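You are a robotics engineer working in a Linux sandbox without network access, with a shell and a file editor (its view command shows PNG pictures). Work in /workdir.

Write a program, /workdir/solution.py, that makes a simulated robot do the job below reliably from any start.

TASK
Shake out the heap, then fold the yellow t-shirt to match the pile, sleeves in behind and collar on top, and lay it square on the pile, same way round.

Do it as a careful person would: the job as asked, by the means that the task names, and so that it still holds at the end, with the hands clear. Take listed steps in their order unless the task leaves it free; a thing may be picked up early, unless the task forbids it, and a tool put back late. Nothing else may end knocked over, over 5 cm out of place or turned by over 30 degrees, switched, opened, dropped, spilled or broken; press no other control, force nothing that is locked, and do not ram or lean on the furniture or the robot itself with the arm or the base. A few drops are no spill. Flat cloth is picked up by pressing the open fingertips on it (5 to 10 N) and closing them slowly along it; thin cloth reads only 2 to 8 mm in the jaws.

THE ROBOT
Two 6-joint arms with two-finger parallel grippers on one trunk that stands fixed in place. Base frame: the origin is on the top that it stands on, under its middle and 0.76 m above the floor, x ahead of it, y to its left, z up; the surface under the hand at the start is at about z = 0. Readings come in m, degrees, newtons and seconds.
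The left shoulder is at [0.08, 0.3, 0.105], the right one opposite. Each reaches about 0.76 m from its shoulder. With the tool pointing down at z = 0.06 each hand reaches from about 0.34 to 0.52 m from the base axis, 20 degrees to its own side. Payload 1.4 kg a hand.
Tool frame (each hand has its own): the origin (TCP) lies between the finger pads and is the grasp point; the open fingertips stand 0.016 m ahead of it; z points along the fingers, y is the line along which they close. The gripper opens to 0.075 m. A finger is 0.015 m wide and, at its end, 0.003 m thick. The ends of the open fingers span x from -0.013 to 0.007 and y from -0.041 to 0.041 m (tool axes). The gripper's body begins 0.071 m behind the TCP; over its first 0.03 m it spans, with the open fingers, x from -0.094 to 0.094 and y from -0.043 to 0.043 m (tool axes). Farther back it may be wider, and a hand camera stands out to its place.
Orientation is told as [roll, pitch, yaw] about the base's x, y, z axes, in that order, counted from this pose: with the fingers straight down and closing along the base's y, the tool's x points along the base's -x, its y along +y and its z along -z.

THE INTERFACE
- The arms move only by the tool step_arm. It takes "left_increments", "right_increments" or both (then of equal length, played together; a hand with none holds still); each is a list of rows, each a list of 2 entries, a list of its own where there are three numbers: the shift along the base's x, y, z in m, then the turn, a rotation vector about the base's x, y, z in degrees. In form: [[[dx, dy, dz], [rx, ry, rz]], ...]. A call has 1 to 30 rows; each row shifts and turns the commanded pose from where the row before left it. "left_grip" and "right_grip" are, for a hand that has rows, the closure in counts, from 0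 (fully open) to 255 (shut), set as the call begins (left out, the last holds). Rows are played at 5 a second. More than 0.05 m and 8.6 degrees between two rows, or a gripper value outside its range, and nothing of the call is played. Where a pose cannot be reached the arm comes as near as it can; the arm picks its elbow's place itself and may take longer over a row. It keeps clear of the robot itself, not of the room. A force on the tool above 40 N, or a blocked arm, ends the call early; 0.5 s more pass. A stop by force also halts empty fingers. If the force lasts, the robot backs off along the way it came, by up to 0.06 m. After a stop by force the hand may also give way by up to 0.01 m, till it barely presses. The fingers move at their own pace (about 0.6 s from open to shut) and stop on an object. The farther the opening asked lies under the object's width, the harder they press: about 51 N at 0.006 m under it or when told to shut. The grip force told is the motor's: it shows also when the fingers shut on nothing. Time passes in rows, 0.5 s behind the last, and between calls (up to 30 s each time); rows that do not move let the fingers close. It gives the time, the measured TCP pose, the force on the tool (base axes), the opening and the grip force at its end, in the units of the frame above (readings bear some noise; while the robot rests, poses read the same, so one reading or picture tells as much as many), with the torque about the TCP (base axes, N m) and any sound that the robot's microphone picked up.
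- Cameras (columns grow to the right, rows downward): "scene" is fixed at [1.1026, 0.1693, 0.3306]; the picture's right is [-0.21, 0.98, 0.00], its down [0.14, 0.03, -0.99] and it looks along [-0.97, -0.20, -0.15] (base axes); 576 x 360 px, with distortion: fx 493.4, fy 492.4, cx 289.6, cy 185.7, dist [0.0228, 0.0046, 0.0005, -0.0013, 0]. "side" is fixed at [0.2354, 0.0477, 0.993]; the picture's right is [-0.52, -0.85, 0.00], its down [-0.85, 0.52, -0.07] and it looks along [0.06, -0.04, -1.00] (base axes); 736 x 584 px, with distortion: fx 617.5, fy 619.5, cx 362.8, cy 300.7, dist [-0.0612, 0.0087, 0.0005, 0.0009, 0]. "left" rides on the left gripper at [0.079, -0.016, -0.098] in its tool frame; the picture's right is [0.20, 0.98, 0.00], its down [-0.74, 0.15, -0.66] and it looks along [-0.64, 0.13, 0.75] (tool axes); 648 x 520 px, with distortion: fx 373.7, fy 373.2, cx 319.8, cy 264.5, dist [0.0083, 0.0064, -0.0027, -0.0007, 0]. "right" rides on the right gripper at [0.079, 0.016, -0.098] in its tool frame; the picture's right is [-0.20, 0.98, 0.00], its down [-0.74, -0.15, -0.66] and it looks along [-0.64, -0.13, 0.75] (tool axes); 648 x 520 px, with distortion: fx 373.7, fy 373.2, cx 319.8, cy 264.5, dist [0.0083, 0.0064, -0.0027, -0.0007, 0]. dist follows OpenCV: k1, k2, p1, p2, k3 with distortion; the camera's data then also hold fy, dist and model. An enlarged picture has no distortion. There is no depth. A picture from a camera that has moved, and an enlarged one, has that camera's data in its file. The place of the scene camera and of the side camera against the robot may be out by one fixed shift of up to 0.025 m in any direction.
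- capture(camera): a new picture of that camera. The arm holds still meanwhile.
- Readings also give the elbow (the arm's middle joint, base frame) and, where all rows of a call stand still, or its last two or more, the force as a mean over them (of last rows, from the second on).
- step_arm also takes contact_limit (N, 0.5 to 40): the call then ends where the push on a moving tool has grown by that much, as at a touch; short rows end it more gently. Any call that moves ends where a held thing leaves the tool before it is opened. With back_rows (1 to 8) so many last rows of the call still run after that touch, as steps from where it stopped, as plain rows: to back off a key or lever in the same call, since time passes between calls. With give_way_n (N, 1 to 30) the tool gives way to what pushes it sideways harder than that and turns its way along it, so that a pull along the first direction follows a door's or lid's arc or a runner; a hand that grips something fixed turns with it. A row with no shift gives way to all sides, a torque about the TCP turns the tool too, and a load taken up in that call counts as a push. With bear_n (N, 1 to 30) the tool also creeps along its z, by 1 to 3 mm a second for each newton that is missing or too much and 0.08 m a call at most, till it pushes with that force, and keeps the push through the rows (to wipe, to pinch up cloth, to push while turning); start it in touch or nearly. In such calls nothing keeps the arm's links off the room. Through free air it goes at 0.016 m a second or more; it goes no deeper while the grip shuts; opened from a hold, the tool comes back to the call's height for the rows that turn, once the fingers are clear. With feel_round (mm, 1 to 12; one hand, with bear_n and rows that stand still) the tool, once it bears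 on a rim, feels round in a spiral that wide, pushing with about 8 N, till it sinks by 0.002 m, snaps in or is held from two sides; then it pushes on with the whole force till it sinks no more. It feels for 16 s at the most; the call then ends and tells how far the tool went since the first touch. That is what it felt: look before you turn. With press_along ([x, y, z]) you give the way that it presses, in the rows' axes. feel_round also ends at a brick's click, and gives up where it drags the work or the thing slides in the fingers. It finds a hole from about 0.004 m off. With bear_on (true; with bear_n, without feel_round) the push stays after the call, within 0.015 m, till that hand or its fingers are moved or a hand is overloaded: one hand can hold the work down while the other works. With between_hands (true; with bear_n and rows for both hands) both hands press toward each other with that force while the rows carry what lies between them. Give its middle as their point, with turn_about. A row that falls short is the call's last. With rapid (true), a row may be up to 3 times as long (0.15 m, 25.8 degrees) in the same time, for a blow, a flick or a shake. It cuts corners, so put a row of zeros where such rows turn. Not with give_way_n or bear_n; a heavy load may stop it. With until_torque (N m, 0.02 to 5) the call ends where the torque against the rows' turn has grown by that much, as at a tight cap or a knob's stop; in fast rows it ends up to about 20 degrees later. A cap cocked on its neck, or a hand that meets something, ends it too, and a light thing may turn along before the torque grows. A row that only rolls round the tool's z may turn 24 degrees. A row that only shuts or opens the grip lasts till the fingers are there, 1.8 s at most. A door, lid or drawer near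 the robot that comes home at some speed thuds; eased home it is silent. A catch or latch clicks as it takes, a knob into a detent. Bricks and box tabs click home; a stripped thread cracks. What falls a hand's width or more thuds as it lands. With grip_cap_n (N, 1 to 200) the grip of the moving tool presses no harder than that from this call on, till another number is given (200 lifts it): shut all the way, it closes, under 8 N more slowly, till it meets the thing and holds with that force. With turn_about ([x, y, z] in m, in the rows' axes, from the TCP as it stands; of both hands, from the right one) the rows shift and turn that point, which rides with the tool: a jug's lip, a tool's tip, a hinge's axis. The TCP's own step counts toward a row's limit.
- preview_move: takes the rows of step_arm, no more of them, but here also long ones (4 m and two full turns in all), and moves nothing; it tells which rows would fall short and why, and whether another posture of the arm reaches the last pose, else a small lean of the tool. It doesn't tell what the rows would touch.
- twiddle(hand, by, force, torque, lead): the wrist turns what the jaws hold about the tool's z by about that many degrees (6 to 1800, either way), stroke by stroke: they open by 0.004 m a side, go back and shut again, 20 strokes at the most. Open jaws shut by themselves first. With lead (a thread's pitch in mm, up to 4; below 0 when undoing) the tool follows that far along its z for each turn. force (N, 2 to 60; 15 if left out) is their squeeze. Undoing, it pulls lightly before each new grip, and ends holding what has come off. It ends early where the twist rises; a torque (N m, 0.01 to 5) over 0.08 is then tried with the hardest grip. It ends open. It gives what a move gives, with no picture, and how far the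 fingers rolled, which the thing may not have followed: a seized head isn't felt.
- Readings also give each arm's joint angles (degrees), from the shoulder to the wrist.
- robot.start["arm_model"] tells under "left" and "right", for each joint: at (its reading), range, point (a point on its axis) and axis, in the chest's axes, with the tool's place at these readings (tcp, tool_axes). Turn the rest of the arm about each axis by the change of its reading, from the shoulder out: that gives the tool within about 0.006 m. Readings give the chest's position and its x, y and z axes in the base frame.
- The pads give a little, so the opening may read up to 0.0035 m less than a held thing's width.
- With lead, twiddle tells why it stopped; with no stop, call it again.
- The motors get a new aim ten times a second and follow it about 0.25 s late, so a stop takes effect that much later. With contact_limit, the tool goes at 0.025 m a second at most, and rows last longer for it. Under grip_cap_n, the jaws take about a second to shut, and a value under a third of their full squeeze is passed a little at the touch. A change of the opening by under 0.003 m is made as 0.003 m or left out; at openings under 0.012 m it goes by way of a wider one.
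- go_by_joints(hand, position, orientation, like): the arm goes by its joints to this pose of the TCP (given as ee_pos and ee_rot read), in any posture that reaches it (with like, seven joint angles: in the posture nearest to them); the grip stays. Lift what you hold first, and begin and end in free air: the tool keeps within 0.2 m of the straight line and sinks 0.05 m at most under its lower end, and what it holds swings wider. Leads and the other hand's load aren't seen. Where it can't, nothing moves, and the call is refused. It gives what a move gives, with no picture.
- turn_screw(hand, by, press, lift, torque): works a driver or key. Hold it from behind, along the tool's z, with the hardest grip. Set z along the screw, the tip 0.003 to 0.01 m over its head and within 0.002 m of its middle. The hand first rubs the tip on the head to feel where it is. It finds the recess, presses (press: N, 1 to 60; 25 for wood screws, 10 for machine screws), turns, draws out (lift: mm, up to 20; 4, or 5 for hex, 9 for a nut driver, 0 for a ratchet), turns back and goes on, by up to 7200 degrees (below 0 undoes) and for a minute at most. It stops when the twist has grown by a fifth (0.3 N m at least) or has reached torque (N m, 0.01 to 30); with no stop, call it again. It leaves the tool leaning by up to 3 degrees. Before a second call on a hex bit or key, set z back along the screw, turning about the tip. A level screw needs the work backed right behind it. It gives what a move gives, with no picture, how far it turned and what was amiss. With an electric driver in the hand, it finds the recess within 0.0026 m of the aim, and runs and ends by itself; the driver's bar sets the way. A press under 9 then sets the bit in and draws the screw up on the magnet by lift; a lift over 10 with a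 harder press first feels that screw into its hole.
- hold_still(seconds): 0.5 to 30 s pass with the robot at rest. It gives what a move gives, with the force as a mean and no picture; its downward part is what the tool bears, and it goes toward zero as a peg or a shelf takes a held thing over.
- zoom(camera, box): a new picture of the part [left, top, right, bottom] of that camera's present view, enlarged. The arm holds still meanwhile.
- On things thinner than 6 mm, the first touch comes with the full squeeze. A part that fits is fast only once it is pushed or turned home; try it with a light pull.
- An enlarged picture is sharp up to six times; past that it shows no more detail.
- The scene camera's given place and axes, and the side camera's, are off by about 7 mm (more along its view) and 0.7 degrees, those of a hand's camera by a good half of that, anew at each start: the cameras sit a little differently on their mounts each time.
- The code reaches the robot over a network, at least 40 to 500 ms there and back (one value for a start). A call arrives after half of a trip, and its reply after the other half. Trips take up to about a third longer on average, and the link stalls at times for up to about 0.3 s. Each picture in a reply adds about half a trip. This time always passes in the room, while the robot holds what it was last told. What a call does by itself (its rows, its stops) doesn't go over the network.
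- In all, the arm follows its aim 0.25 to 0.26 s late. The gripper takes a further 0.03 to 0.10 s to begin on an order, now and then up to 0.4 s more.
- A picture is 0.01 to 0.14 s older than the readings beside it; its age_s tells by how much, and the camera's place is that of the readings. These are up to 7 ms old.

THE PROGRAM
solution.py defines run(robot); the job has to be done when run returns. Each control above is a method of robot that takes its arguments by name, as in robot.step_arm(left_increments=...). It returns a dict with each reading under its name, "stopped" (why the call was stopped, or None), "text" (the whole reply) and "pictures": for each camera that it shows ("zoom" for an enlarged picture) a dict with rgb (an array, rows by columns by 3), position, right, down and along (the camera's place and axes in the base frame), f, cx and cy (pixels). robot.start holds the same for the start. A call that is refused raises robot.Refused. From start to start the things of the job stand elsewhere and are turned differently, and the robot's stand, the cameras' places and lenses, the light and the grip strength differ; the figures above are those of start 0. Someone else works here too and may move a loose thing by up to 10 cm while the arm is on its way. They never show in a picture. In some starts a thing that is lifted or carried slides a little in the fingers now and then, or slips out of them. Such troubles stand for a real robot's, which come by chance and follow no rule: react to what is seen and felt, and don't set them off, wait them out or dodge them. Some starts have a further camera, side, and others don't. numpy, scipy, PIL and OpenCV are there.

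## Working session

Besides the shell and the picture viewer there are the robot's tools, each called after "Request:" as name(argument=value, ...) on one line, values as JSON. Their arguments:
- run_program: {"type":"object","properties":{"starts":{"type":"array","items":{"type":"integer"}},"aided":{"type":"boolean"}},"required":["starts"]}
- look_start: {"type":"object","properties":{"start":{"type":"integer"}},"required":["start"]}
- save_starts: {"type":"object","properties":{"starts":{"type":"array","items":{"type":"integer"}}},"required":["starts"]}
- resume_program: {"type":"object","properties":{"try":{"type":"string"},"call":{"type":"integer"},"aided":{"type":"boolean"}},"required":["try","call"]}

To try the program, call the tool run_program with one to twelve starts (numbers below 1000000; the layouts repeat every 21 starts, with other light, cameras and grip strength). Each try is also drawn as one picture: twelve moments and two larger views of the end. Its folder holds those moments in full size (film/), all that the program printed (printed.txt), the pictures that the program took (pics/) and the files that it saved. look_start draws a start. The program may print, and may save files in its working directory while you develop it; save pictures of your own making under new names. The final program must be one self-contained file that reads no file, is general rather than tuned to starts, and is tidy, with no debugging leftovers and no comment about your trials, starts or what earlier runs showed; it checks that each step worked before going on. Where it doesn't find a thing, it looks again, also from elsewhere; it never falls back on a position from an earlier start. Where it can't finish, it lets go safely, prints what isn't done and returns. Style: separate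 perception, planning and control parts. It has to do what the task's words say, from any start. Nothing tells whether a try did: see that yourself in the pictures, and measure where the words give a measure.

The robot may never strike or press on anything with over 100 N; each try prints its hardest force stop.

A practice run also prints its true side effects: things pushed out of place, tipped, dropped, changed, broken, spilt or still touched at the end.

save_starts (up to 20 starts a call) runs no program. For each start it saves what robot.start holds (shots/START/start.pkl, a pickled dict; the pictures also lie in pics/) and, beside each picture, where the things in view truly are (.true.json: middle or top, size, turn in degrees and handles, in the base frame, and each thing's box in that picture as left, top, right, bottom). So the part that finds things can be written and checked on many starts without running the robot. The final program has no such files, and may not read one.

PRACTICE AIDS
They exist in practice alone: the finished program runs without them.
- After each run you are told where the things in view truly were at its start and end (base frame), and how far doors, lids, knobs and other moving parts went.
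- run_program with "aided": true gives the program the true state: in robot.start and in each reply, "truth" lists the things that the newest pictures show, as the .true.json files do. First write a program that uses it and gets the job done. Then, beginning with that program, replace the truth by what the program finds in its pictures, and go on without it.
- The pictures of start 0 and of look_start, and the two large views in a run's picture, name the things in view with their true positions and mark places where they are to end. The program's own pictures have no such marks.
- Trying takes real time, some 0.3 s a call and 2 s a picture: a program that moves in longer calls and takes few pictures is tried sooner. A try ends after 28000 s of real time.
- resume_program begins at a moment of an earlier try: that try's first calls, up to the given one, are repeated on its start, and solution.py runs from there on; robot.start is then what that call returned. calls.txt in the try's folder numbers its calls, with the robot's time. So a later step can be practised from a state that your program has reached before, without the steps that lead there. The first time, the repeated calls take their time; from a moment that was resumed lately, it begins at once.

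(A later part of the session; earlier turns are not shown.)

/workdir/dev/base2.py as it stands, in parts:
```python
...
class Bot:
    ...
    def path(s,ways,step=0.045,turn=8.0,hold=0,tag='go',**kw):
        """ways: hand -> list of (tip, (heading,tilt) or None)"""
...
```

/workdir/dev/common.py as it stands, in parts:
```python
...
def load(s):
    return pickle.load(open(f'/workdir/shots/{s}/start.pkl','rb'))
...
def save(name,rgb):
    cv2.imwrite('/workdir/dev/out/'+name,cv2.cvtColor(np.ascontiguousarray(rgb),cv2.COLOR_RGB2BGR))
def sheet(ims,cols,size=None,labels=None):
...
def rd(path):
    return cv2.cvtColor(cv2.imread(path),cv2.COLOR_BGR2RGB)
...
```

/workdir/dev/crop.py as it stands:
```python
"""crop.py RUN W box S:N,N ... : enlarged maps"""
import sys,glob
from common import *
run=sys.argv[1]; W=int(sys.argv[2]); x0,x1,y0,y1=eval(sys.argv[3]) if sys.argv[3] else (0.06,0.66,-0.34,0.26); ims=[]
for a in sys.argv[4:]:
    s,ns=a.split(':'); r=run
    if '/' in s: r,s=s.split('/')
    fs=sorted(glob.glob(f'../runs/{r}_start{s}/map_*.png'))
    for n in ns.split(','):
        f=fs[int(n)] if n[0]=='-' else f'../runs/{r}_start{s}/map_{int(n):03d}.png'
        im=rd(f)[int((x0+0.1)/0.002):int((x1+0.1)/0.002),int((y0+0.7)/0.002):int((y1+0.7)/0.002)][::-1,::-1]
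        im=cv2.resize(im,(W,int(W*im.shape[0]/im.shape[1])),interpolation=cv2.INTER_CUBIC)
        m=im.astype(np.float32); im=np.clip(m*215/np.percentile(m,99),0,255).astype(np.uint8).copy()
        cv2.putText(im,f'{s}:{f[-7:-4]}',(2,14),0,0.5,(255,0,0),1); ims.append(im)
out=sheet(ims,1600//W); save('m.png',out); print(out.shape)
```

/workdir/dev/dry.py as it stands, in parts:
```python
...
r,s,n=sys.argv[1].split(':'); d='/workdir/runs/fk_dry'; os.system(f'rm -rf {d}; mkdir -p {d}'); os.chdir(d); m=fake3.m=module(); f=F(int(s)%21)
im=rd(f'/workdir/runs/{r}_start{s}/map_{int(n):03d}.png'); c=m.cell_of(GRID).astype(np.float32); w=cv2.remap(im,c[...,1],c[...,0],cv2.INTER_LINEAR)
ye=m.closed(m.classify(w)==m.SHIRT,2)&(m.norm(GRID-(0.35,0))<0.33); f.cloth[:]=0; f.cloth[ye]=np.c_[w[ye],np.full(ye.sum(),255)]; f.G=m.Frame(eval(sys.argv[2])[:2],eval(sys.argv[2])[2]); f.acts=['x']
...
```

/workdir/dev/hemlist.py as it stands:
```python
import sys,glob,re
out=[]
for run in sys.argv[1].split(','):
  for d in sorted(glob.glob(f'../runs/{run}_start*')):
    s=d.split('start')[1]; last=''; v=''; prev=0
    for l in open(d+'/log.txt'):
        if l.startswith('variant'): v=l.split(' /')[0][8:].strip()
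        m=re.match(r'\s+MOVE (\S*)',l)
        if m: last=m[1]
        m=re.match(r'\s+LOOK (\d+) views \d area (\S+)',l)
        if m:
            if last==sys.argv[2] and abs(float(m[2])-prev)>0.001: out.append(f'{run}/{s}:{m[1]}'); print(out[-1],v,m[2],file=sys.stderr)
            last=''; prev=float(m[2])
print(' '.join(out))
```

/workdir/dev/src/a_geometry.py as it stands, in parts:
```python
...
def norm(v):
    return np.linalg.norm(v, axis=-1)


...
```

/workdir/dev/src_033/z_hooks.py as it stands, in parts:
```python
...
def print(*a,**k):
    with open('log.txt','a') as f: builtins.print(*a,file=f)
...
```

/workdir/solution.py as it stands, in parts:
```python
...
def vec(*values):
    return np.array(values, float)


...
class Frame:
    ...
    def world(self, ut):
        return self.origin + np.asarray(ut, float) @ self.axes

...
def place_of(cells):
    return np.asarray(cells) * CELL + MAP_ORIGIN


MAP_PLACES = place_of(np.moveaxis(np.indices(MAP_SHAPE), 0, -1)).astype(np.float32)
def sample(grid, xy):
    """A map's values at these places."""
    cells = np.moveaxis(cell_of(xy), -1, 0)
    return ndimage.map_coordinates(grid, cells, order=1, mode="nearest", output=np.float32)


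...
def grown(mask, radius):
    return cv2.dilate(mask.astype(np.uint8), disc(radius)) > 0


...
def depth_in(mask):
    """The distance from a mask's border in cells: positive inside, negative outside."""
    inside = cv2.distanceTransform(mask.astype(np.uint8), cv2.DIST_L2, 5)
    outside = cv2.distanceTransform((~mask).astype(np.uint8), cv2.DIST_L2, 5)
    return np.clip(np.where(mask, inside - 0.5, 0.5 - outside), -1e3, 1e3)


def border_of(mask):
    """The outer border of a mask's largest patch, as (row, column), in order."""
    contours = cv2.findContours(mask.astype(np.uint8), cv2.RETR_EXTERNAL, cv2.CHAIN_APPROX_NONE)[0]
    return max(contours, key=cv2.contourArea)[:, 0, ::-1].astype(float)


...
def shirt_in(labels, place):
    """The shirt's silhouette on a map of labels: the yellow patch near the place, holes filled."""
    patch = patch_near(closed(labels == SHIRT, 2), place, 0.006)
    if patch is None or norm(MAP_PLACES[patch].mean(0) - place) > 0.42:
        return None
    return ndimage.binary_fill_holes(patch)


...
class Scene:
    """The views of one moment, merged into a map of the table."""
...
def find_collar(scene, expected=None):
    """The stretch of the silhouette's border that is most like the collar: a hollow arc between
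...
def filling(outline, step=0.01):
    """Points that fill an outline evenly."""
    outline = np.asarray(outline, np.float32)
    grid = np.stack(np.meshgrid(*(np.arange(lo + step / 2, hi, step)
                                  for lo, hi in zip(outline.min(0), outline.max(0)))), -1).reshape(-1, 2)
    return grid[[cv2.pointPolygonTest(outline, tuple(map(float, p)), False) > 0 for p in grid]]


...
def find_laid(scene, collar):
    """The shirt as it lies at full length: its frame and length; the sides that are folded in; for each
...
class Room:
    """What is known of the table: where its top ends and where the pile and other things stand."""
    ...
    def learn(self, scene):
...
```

View /workdir/dev/out/m.png

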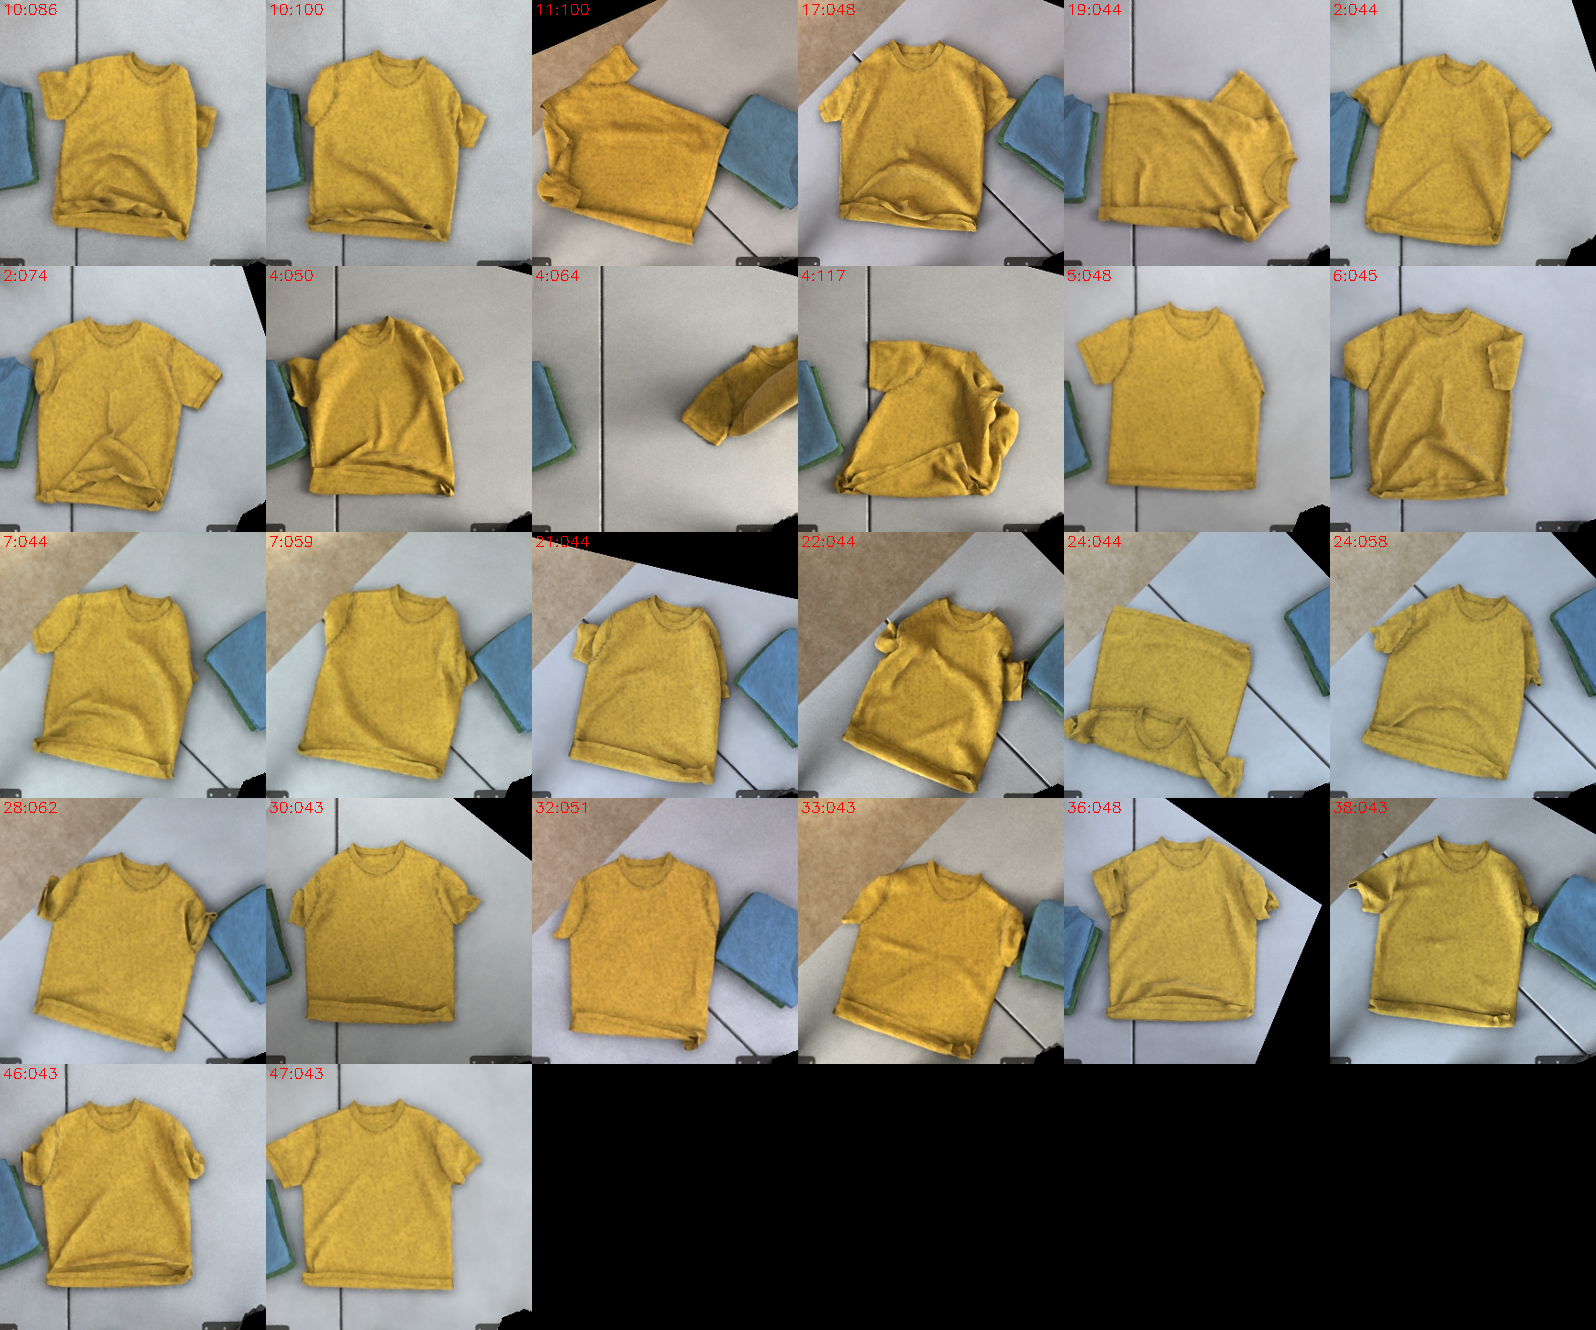

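```bash
cd /workdir/dev; ls ../runs | grep -E "^01[0-9]" | sed 's/_start.*//' | uniq -c | tr '\n' ' '; cat > shl.py <<'E'
import sys,glob,re
out=[]
for d in sorted(glob.glob('../runs/0[012]*_start*')):
    import os
    if not os.path.exists(d+'/log.txt'): continue
    run=d.split('/')[-1][:3]; s=d.split('start')[1]; hist=[]; prev=0; last=''
    for l in open(d+'/log.txt'):
        m=re.match(r'\s+MOVE (\S*)',l)
        if m: last=m[1]
        m=re.match(r'\s+plan_(\w+) ',l)
        if m and 'None' not in l[:40]: last=m[1]
        m=re.match(r'\s+LOOK (\d+) views \d area (\S+)',l)
        if m:
            if last=='shake' and hist[-1:]!=['draw'] and float(m[2])>0.108 and abs(float(m[2])-prev)>0.001 and os.path.exists(d+'/map_%03d.png'%int(m[1])): out.append(f'{run}/{s}:{m[1]}')
            hist.append(last); last=''; prev=float(m[2])
print(' '.join(out[-24:]))
E
L=$(python3 shl.py); echo $L; python3 crop.py 021 266 "(0.08,0.66,-0.33,0.25)" $L
```

```text
     12 010       1 011       1 012       4 013       1 014       2 015       1 016       1 017       1 018 009/2:41 010/10:49 010/10:65 010/15:49 010/19:49 010/2:49 010/25:49 010/5:49 010/6:49 010/6:99 010/9:55 021/10:57 021/10:71 021/2:59 021/7:73 023/28:43 029/39:43
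(798, 1596, 3)
```

View /workdir/dev/out/m.png

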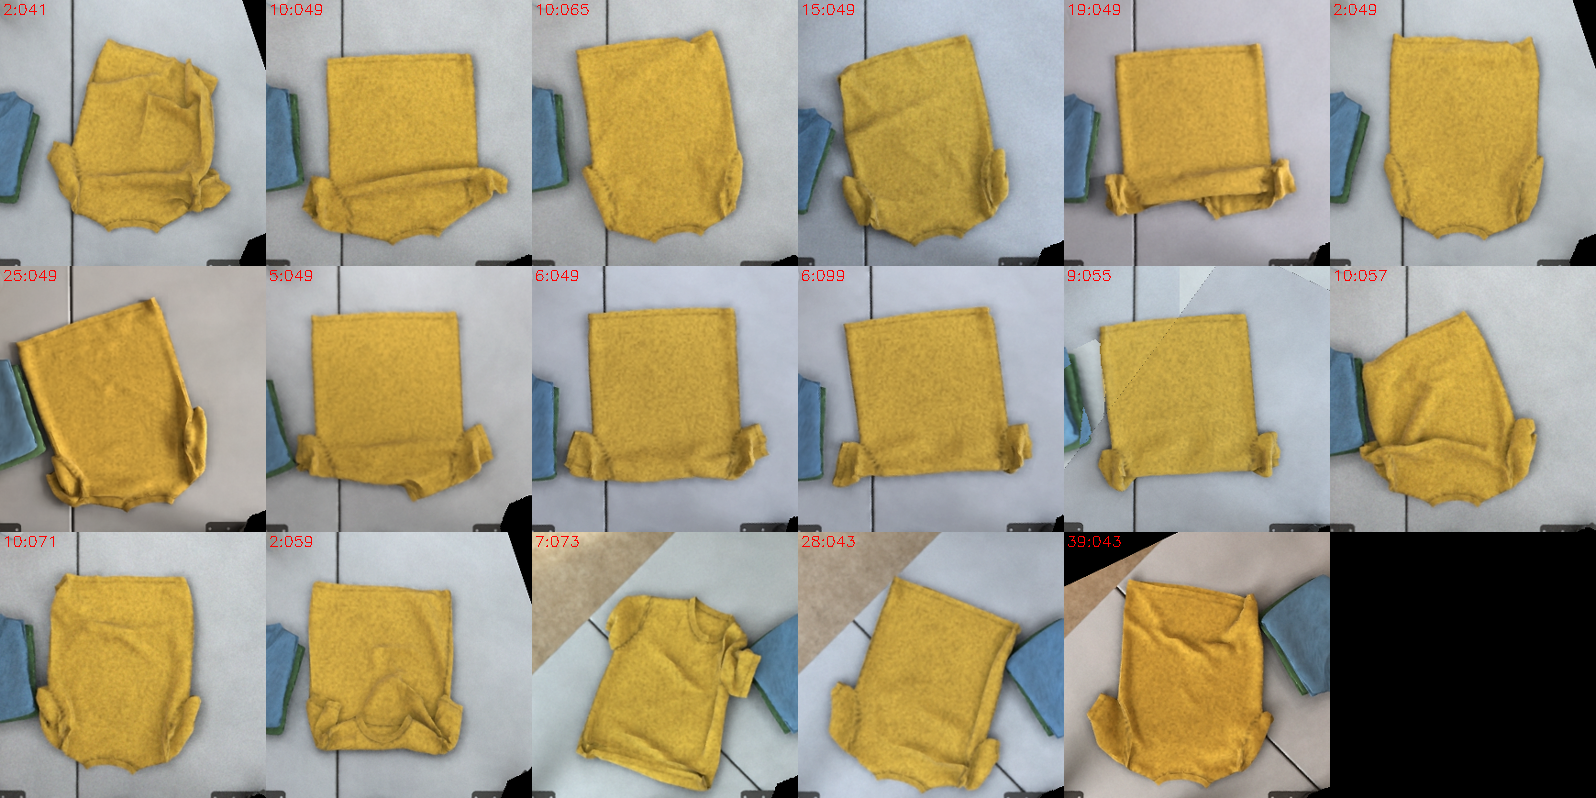

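```bash
cd /workdir/dev; cat > plib2.py <<'E'
import sys,glob,re,types; sys.path.insert(0,'/workdir')
from common import *
import solution as m
def scene_of(tag):
    r,rest=tag.split('/'); s,n=rest.split(':'); d=f'/workdir/runs/{r}_start{s}'
    im=rd(f'{d}/map_{int(n):03d}.png'); z=np.load(f'{d}/lab_{int(n):03d}.npz')
    sc=m.Scene.__new__(m.Scene); sc.labels=z['labels']; sc.z=float(z['z']); sc.light=im.mean(2).astype(np.float32); sc.views=[]
    sc.shirt=m.shirt_in(sc.labels,m.vec(0.35,0)); sc.depth=m.depth_in(sc.shirt)*m.CELL; sc.points=m.MAP_PLACES[sc.shirt].astype(float)
    sc.centre,sc.area=sc.points.mean(0),len(sc.points)*m.CELL**2; sc.border=m.place_of(m.border_of(sc.shirt)); sc.seen=np.ones(len(sc.border),bool); sc.im=im
    room=m.Room(); room.labels=z['room'].copy() if 'room' in z else room.labels; room.learn(sc); return sc,room
def tile(sc,text,W=200,box=(0.08,0.66,-0.33,0.25)):
    x0,x1,y0,y1=box; im=sc.im[int((x0+0.1)/0.002):int((x1+0.1)/0.002),int((y0+0.7)/0.002):int((y1+0.7)/0.002)][::-1,::-1]
    im=cv2.resize(im,(W,W),interpolation=cv2.INTER_AREA).astype(np.float32); im=np.clip(im*215/np.percentile(im,99),0,255).astype(np.uint8).copy()
    for k,t in enumerate(text.split('\n')): cv2.putText(im,t,(2,12+13*k),0,0.42,(255,0,0),1)
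    return im
E
cat > t18.py <<'E'
from plib2 import *
res=[]
for tag in sys.argv[1:]:
    try: sc,room=scene_of(tag)
    except Exception as e: print(tag,e); continue
    c=m.find_collar(sc)
    if c.merit<m.COLLAR_SHOWS or c.front<m.FRONT_SHOWS: continue
    l=m.find_laid(sc,c)
    if not l: continue
    inner=(~m.grown(~sc.shirt,2)).astype(np.float32); log=np.log(sc.light+5)
    near,far=(cv2.GaussianBlur(log*inner,(0,0),s)/(cv2.GaussianBlur(inner,(0,0),s)+1e-4) for s in (1.5,6))
    P=m.filling([(0.085,-0.1),(l.length-0.04,-0.1),(l.length-0.04,0.1),(0.085,0.1)],0.004)
    v=np.abs(m.sample(far-near,l.frame.world(P))); w=np.percentile(v,97)
    res.append((w,tile(sc,'%s w%.3f\nL%.3f wh%.2f'%(tag,w,l.length,l.whole))))
res.sort(key=lambda r:r[0]); save('m.png',sheet([r[1] for r in res],8))
E
python3 t18.py $(python3 hemlist.py 021,023,029 shake-hem 2>/dev/null)
```

```text
(no output)
```

View /workdir/dev/out/m.png

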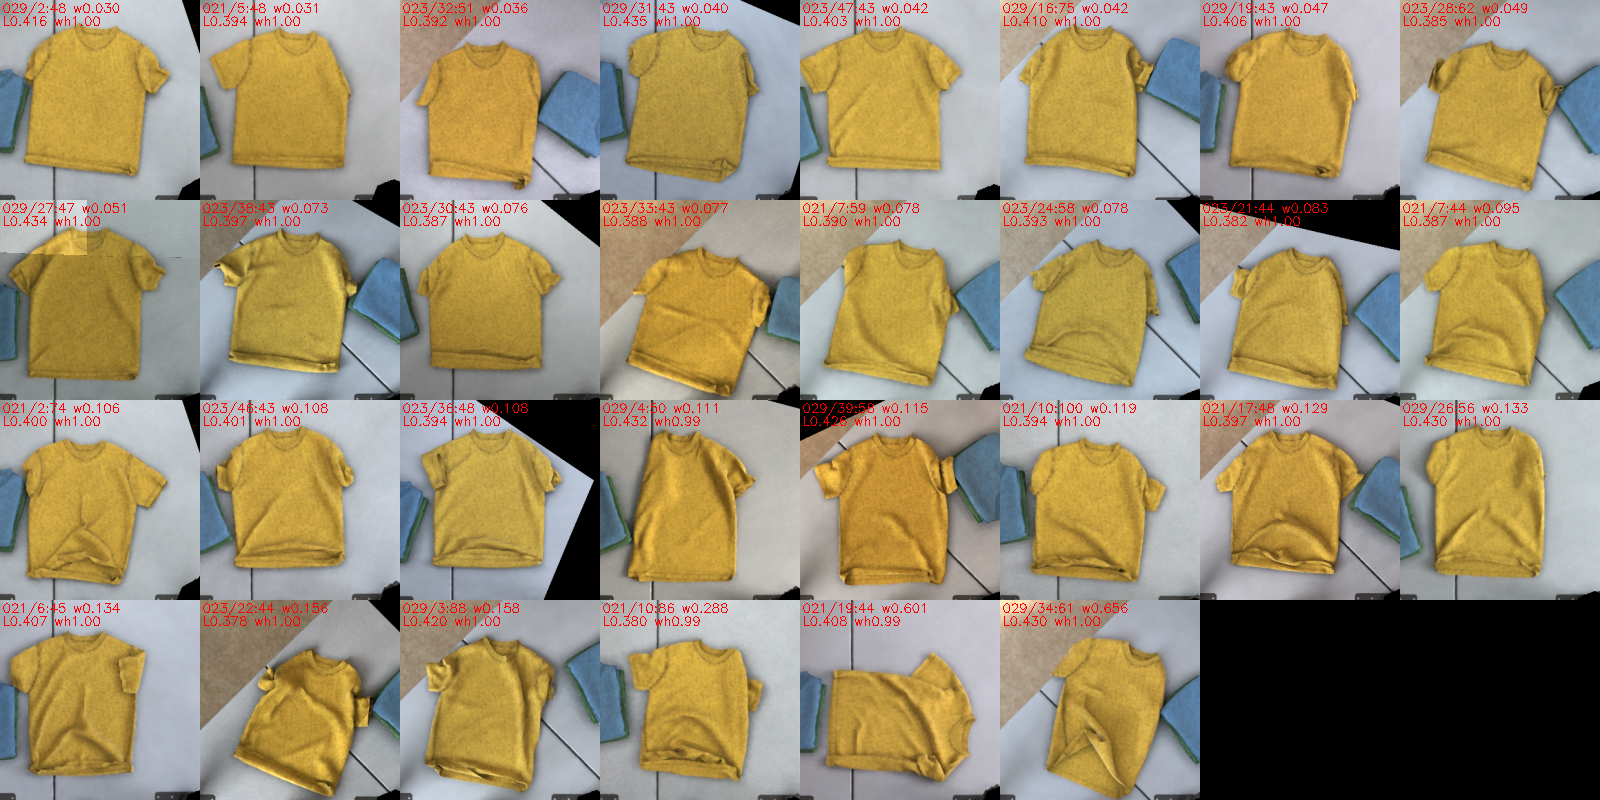

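```bash
cd /workdir/dev; ls ../runs/033_start47 ../runs/033_start47/film | tr '\n' ' '; python3 ex.py 033 "(0.15,0.65,-0.1,0.42)" "LOOK|find_package|off_sq"; python3 - <<'E'
from common import *
import glob
a=rd('/workdir/dev/out/m.png'); f=sorted(glob.glob('/workdir/runs/033_start47/map_*.png'))[0]
im=rd(f)[125:375,300:560][::-1,::-1]; im=cv2.resize(im,(400,400),interpolation=cv2.INTER_CUBIC); a[-400:,-400:]=im; save('m.png',a)
E
```

```text
../runs/033_start47: calls.txt film film.png lab_003.npz lab_017.npz lab_031.npz log.txt map_003.png map_017.png map_031.png pics printed.txt solution.py  ../runs/033_start47/film: 00_122s.png 01_129s.png 02_134s.png 03_134s.png 04_139s.png 05_149s.png 06_159s.png 07_160s.png 08_162s.png 09_162s.png 10_167s.png 11_167s.png     LOOK 3 views 1 area 0.0676 centre [0.369, 0.005] shift [0.002, 0.007] TRUTH c [0.391, 0.003, 0.012] top 0.044 open 0.46 neck [0.576, 0.006, 0.002] own [[0.18, 0.016, 0.007], [0.164, -0.037, 0.002], [0.467, -0.015, 0.001], [0.504, -0.024, 0.019]]
    LOOK 17 views 1 area 0.0393 centre [0.397, 0.01] shift [0.002, 0.008] TRUTH c [0.391, 0.007, 0.019] top 0.053 open 0.28 neck [0.5, 0.011, 0.002] own [[0.427, 0.051, 0.001], [0.422, -0.027, 0.002], [0.435, 0.023, 0.017], [0.451, -0.018, 0.031]]
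    find_package [([0.508,0.014],-178.1),0.2185,0.2011,0.0037,True]
    LOOK 31 views 1 area 0.0391 centre [0.295, 0.303] shift [0.003, 0.008] TRUTH c [0.297, 0.297, 0.058] top 0.085 open 0.29 neck [0.392, 0.339, 0.045] own [[0.33, 0.368, 0.043], [0.397, 0.23, 0.041], [0.341, 0.33, 0.06], [0.355, 0.298, 0.076]]
    find_package [([0.397,0.345],-156.0),0.2116,0.2079,0.0058,True]
    off_square 0.0104
```

View /workdir/dev/out/m.png

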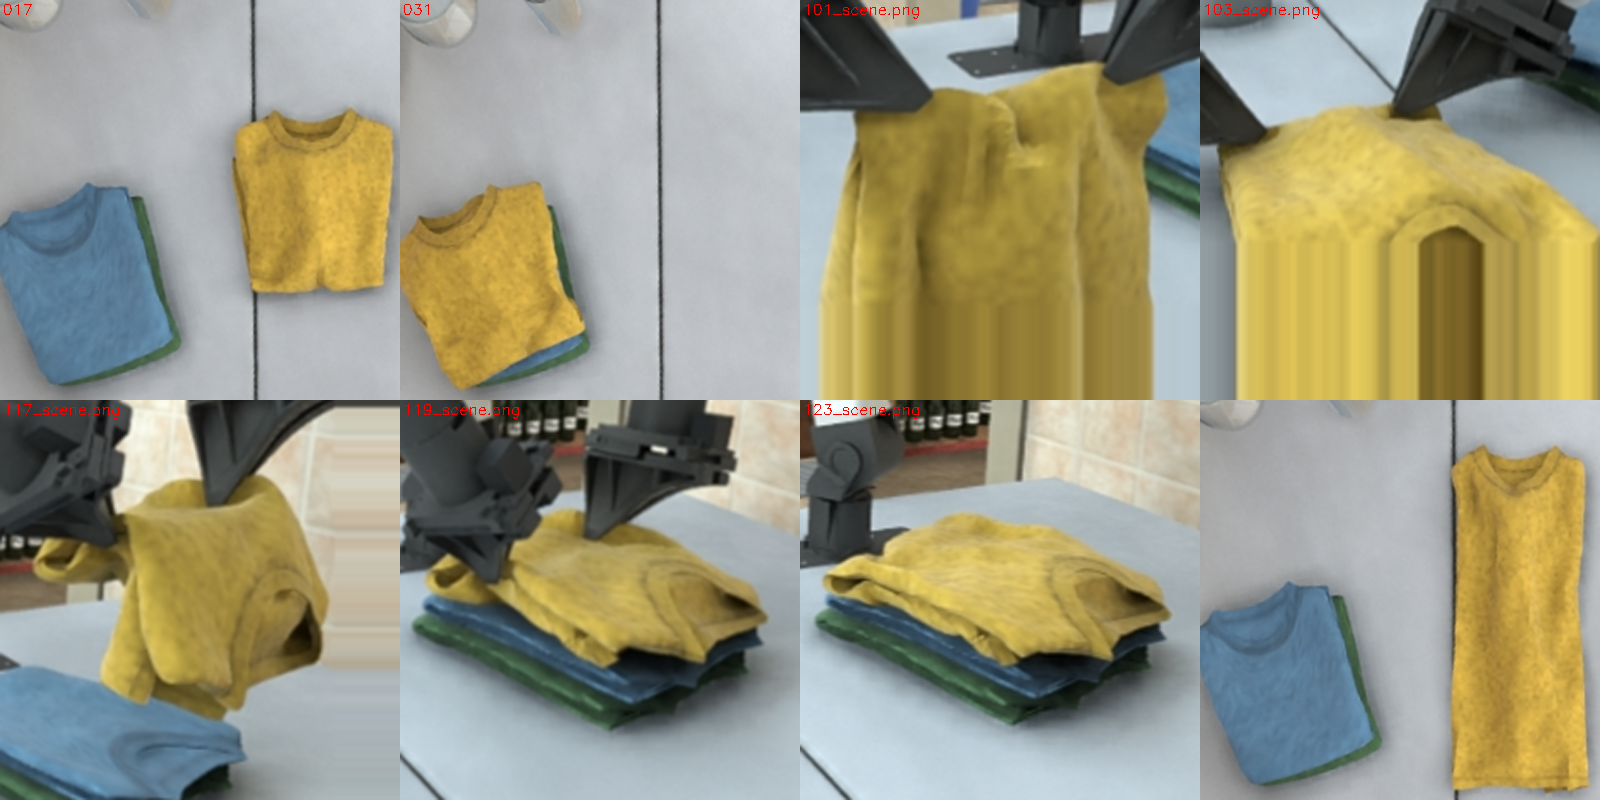

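```bash
cd /workdir/dev; cp -r src src_035; grep -E "pinch|hover|release|park" ../runs/033_start47/log.txt | cut -c1-260 | head -14; cat t16.py | head -30; grep -c "" ../runs/029_start16/log.txt; grep -E "^\[(3[0-9]|4[0-3])\]|offset_seen" ../runs/029_start16/log.txt | cut -c1-230 | sed -n 1,26p
```

```text
[4] hover   t=126.5 w=10 |l7 [0.358,0.056,0.055] [0,32,87] F[0,-1,2] g0.036 |r7 [0.36,-0.044,0.053] [0,41,-86] F[1,1,2] g0.036  
[7] pinch   t=127.8 w=18 |l1 [0.359,0.057,0.013] [0,30,86] F[-2,0,1] g0.036 |r1 [0.358,-0.041,0.014] [0,41,-86] F[1,-1,2] g0.036  
[8] pinch   t=129.2 w=35 |l4 [0.36,0.054,0.008] [-1,31,86] F[-2,1,4] g0.036 |r4 [0.36,-0.04,0.009] [1,41,-85] F[-1,-1,5] g0.0358  
[9] pinch   t=130.7 w=63 |l4 [0.364,0.048,0.008] [-2,33,84] F[3,2,6] g0.0032 |r4 [0.364,-0.038,0.01] [2,42,-84] F[-5,-3,8] g0.0018  
[15] release t=140.8 w=207 |l6 [0.29,0.056,0.13] [-22,30,73] F[0,0,-3] g0.026 |r6 [0.292,-0.042,0.129] [19,35,-72] F[-2,0,-3] g0.0258  
[16] park    t=142.7 w=209 |l5 [0.356,0.297,0.341] [-8,56,131] F[0,2,2] g0.0 |r5 [0.352,-0.295,0.343] [8,56,-131] F[1,2,-2] g0.0  
[18] hover   t=149.1 w=221 |l14 [0.349,0.081,0.055] [-12,-2,2] F[0,-1,1] g0.0602 |r14 [0.357,-0.059,0.055] [12,-17,2] F[1,1,2] g0.0604  
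[21] pinch   t=150.7 w=239 |l1 [0.356,0.077,0.012] [-12,-3,2] F[-5,3,0] g0.0602 |r1 [0.355,-0.06,0.011] [12,-18,2] F[1,1,1] g0.0604  
[22] pinch   t=152.2 w=262 |l4 [0.359,0.076,0.009] [-12,-4,2] F[0,0,5] g0.0602 |r4 [0.355,-0.06,0.011] [12,-18,2] F[1,0,6] g0.0604  
[23] pinch   t=154.1 w=314 |l4 [0.36,0.069,0.007] [-15,-4,2] F[0,-1,6] g0.004 |r4 [0.362,-0.048,0.011] [15,-20,1] F[0,-1,5] g0.0053  
[29] release t=164.2 w=535 |l6 [0.271,0.395,0.175] [-8,-9,21] F[-4,-1,-4] g0.0418 |r6 [0.292,0.203,0.179] [31,-18,15] F[5,8,3] g0.0419  
[30] park    t=166.6 w=538 |l9 [0.355,0.296,0.338] [-6,56,132] F[1,1,-2] g0.0 |r9 [0.355,-0.295,0.341] [8,56,-130] F[2,-1,3] g0.0  
import sys,numpy as np; from fake3 import *
np.set_printoptions(precision=2,suppress=True,linewidth=160)
for n in map(int,sys.argv[1].split(',')) if len(sys.argv)>1 else range(21):
    f=F(n); room=m.Room(); lab=np.full(m.MAP_SHAPE,m.TABLE,np.uint8); cv2.fillPoly(lab,[np.round(m.cell_of(f.pf.world(m.FOLDED_OUTLINE))[:,::-1]).astype(np.int32)],m.PILE_BLUE)
    sc=type('S',(),dict(labels=lab,shirt=None,z=0.013))(); room.learn(sc)
    pk=m.Package(m.Frame((0.49,-0.04),175),0.22,0.19,0,True); m.print=lambda *a,**k:None
    mv=m.plan_lift(sc,room,pk,f.pf,0.042)
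    if not mv: print(n,f.pf.origin,round(m.wrap(f.pf.angle+180)),None); continue
    (h,p),=mv.paths.items(); o=m.OTHER_HAND[h]; B=m.balls(h,p[:,:3],m.attitude(*p[:,3:].T))
    print(n,f.pf.world(m.FOLDED_MIDDLE),round(m.wrap(f.pf.angle+180)),h[0],len(p),p[2,3:],p[-3],'trouble %.1f'%m.trouble([h],p[None],room).max(),[round(m.clearance(m.balls(o,*m.links(o,m.LOOK_JOINTS[o]+(m.SIDE[o]*a,0,-b,0,0,0))[-1]),B).min(),2) for a,b in ((0,0),(10,35),(35,0))])
    if len(sys.argv)>2: print(p)
197
    offset_seen [[-0.004,-0.008],0.0035]
    offset_seen [[-0.006,0.01],0.0025]
    offset_seen [[-0.004,0.01],0.002]
[30] hover   t=62.9 w=1312 |l15 [0.427,0.111,0.052] [1,-7,-64] F[4,-2,0] g0.0279 |r15 [0.497,-0.15,0.055] [-5,-4,95] F[7,2,3] g0.0279  
[31] pic left
    offset_seen [[-0.004,0.014],0.0015]
[32] pic right
    offset_seen [[-0.01,0.0],0.002]
[33] pinch   t=64.3 w=1320 |l1 [0.422,0.126,0.013] [0,-6,-65] F[-3,0,0] g0.0279 |r1 [0.487,-0.154,0.013] [0,-3,96] F[6,3,2] g0.0279  
[34] pinch   t=65.8 w=1331 |l4 [0.424,0.125,0.003] [0,-6,-66] F[1,0,1] g0.0279 |r4 [0.487,-0.155,0.003] [0,-3,96] F[1,2,2] g0.0279  
[35] pinch   t=67.2 w=1343 |l4 [0.423,0.125,0.001] [0,-6,-65] F[-7,2,3] g0.0027 |r4 [0.486,-0.155,-0.001] [0,-3,96] F[1,1,4] g0.0  
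[36]         t=68.7 w=1356 |r3 [0.48,-0.154,0.017] [1,-3,96] F[-1,-1,-3] g0.0279  
[37] pinch   t=69.5 w=1363 |r1 [0.482,-0.15,0.018] [0,-4,96] F[2,1,1] g0.0279  
[38] pinch   t=70.9 w=1373 |r4 [0.482,-0.15,0.01] [0,-4,96] F[1,1,1] g0.0279  
[39] pinch   t=72.4 w=1385 |r4 [0.483,-0.149,0.003] [-1,-4,96] F[2,0,0] g0.0  
[40] pic scene
[41] release t=75.4 w=1407 |l7 [0.425,0.125,0.122] [2,-7,-66] F[-2,1,-2] g0.0256 |r7 [0.483,-0.148,0.128] [-9,-4,96] F[-9,-4,-4] g0.026  
[42] park    t=78.6 w=1412 |l13 [0.353,0.296,0.34] [-8,55,131] F[2,1,2] g0.0 |r13 [0.356,-0.297,0.342] [8,56,-130] F[2,-1,4] g0.0  
[43] pic side
    offset_seen [[-0.002,0.01],0.0014]
    offset_seen [[-0.006,-0.002],0.002]
    offset_seen [[0.0,0.008],0.0016]
    offset_seen [[-0.004,-0.004],0.0022]
    offset_seen [[-0.03,-0.004],0.0042]
    offset_seen [[0.0,0.006],0.0024]
    offset_seen [[-0.05,0.006],0.0068]
```

```bash
cd /workdir/dev; cat > pinches.py <<'E'
import sys,glob,re,numpy as np
rows=[]
for run in sys.argv[1].split(','):
  for d in sorted(glob.glob(f'../runs/{run}_start*')):
    mv=''; seq={'l':[],'r':[]}
    for l in open(d+'/log.txt'):
        m=re.match(r'\s+MOVE (\S*)',l)
        if m: mv=m[1]
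        if not re.match(r'\[\d+\] pinch',l): continue
        for h,n,p,rot,F,g in re.findall(r'\|([lr])(\d+) (\[.*?\]) (\[.*?\]) F(\[.*?\]) g(\S+)',l):
            seq[h].append((int(n),eval(p),eval(F),float(g)))
            if float(g)<0.015:
                a,b,c=seq[h][-3:]; base=np.array([0.06,0.3 if h=='l' else -0.3])
                rows.append((d.split('/')[-1],l.split(']')[0][1:],mv,h,np.linalg.norm(np.array(c[1][:2])-base),a[1][2],b[1][2],c[1][2],a[2][2],b[2][2],c[2][2],c[3]))
R=np.array([r[4:] for r in rows]); miss=R[:,-1]<0.0008
print(len(R),'pinches',miss.sum(),'missed'); np.set_printoptions(precision=4,suppress=True)
for k in sorted({r[2] for r in rows}):
    s=np.array([r[2]==k for r in rows]); print(k,s.sum(),'miss',(s&miss).sum(),'held mean',R[s&~miss].mean(0),'sink2 p90 %.4f'%np.percentile((R[:,2]-R[:,3])[s],90))
for r,x in zip(rows,miss):
    if x: print(r[:4],'r%.2f z %.3f %.3f %.3f F %d %d %d'%r[4:11])
E
python3 pinches.py ${1:-023,029}
```

```text
345 pinches 38 missed
carry 8 miss 0 held mean [0.3692 0.0134 0.0094 0.0079 1.     3.625  5.875  0.0049] sink2 p90 0.0023
drag 4 miss 1 held mean [0.4707 0.0487 0.041  0.0387 1.     1.6667 2.3333 0.0027] sink2 p90 0.0074
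draw 26 miss 0 held mean [0.3398 0.0131 0.0071 0.0062 1.5769 4.1923 7.0769 0.0042] sink2 p90 0.0020
halve 20 miss 2 held mean [0.3743 0.0136 0.01   0.0092 1.6667 3.9444 5.9444 0.0029] sink2 p90 0.0030
lay 30 miss 9 held mean [0.3447 0.0263 0.019  0.0171 1.1905 3.0476 5.0476 0.0034] sink2 p90 0.0090
shake 61 miss 1 held mean [0.2723 0.014  0.0055 0.004  1.2    3.0833 7.9833 0.004 ] sink2 p90 0.0020
shake-hem 76 miss 12 held mean [0.4095 0.0138 0.0056 0.0047 0.6406 2.8594 5.5312 0.0027] sink2 p90 0.0045
tuck 120 miss 13 held mean [0.432  0.0145 0.0094 0.0088 0.7009 4.0561 5.9346 0.0033] sink2 p90 0.0010
('023_start24', '36', 'shake-hem', 'l') r0.43 z 0.015 0.005 0.001 F -1 2 5
('023_start24', '40', 'shake-hem', 'l') r0.43 z 0.019 0.010 0.003 F 2 0 1
('023_start28', '68', 'tuck', 'l') r0.43 z 0.015 0.014 0.013 F 0 5 9
('023_start28', '72', 'tuck', 'l') r0.43 z 0.014 0.014 0.012 F 1 5 8
('023_start28', '82', 'tuck', 'l') r0.43 z 0.015 0.014 0.013 F 1 6 7
('023_start28', '86', 'tuck', 'l') r0.43 z 0.015 0.014 0.013 F 2 6 7
('023_start28', '96', 'tuck', 'l') r0.43 z 0.017 0.015 0.014 F 0 6 8
('023_start28', '100', 'tuck', 'l') r0.43 z 0.015 0.014 0.013 F 2 6 8
('023_start32', '38', 'shake-hem', 'l') r0.49 z 0.019 0.008 0.008 F 2 2 4
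('023_start32', '122', 'drag', 'r') r0.25 z 0.065 0.055 0.047 F 1 1 2
('023_start44', '74', 'lay', 'r') r0.33 z 0.014 0.007 0.007 F 0 5 9
('023_start44', '90', 'lay', 'r') r0.49 z 0.060 0.051 0.044 F 1 1 0
('023_start44', '94', 'lay', 'r') r0.49 z 0.058 0.047 0.038 F -1 -1 0
('023_start44', '104', 'lay', 'r') r0.48 z 0.059 0.049 0.042 F 1 1 2
('023_start44', '108', 'lay', 'r') r0.49 z 0.060 0.049 0.040 F 1 0 2
('023_start44', '118', 'lay', 'r') r0.49 z 0.057 0.047 0.042 F 2 1 0
('023_start44', '122', 'lay', 'r') r0.49 z 0.060 0.050 0.040 F 1 2 1
('023_start47', '71', 'lay', 'r') r0.36 z 0.017 0.007 0.007 F 1 4 6
('023_start47', '87', 'lay', 'r') r0.52 z 0.065 0.052 0.045 F 2 1 0
('029_start12', '35', 'shake-hem', 'l') r0.53 z 0.013 0.007 0.003 F 1 4 2
('029_start16', '35', 'shake-hem', 'r') r0.45 z 0.013 0.003 -0.001 F 2 2 4
('029_start16', '39', 'shake-hem', 'r') r0.45 z 0.018 0.010 0.003 F 1 1 0
('029_start16', '49', 'shake-hem', 'r') r0.45 z 0.013 0.004 -0.001 F -2 2 4
('029_start16', '53', 'shake-hem', 'r') r0.44 z 0.017 0.007 -0.000 F 1 0 1
('029_start16', '63', 'shake-hem', 'r') r0.45 z 0.011 0.004 -0.001 F -1 2 1
('029_start2', '21', 'shake', 'l') r0.31 z 0.013 0.007 0.005 F 2 4 7
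('029_start2', '54', 'tuck', 'l') r0.40 z 0.017 0.015 0.015 F 0 5 6
('029_start2', '59', 'tuck', 'l') r0.41 z 0.014 0.014 0.013 F 7 9 11
('029_start26', '62', 'tuck', 'l') r0.42 z 0.016 0.016 0.015 F 2 4 6
('029_start27', '53', 'tuck', 'l') r0.39 z 0.014 0.013 0.012 F 0 7 7
('029_start27', '87', 'halve', 'l') r0.37 z 0.018 0.015 0.007 F 2 6 6
('029_start34', '36', 'shake-hem', 'r') r0.40 z 0.019 0.008 0.004 F 2 1 4
('029_start34', '40', 'shake-hem', 'r') r0.39 z 0.017 0.009 0.004 F 1 2 4
('029_start34', '50', 'shake-hem', 'l') r0.45 z 0.021 0.012 0.007 F -2 1 5
('029_start34', '67', 'tuck', 'l') r0.31 z 0.013 0.006 0.005 F 0 6 9
('029_start34', '71', 'tuck', 'l') r0.32 z 0.013 0.006 0.004 F 0 4 8
('029_start4', '67', 'tuck', 'r') r0.38 z 0.015 0.015 0.014 F 2 6 8
('029_start4', '82', 'halve', 'r') r0.36 z 0.016 0.013 0.012 F 3 6 8
```

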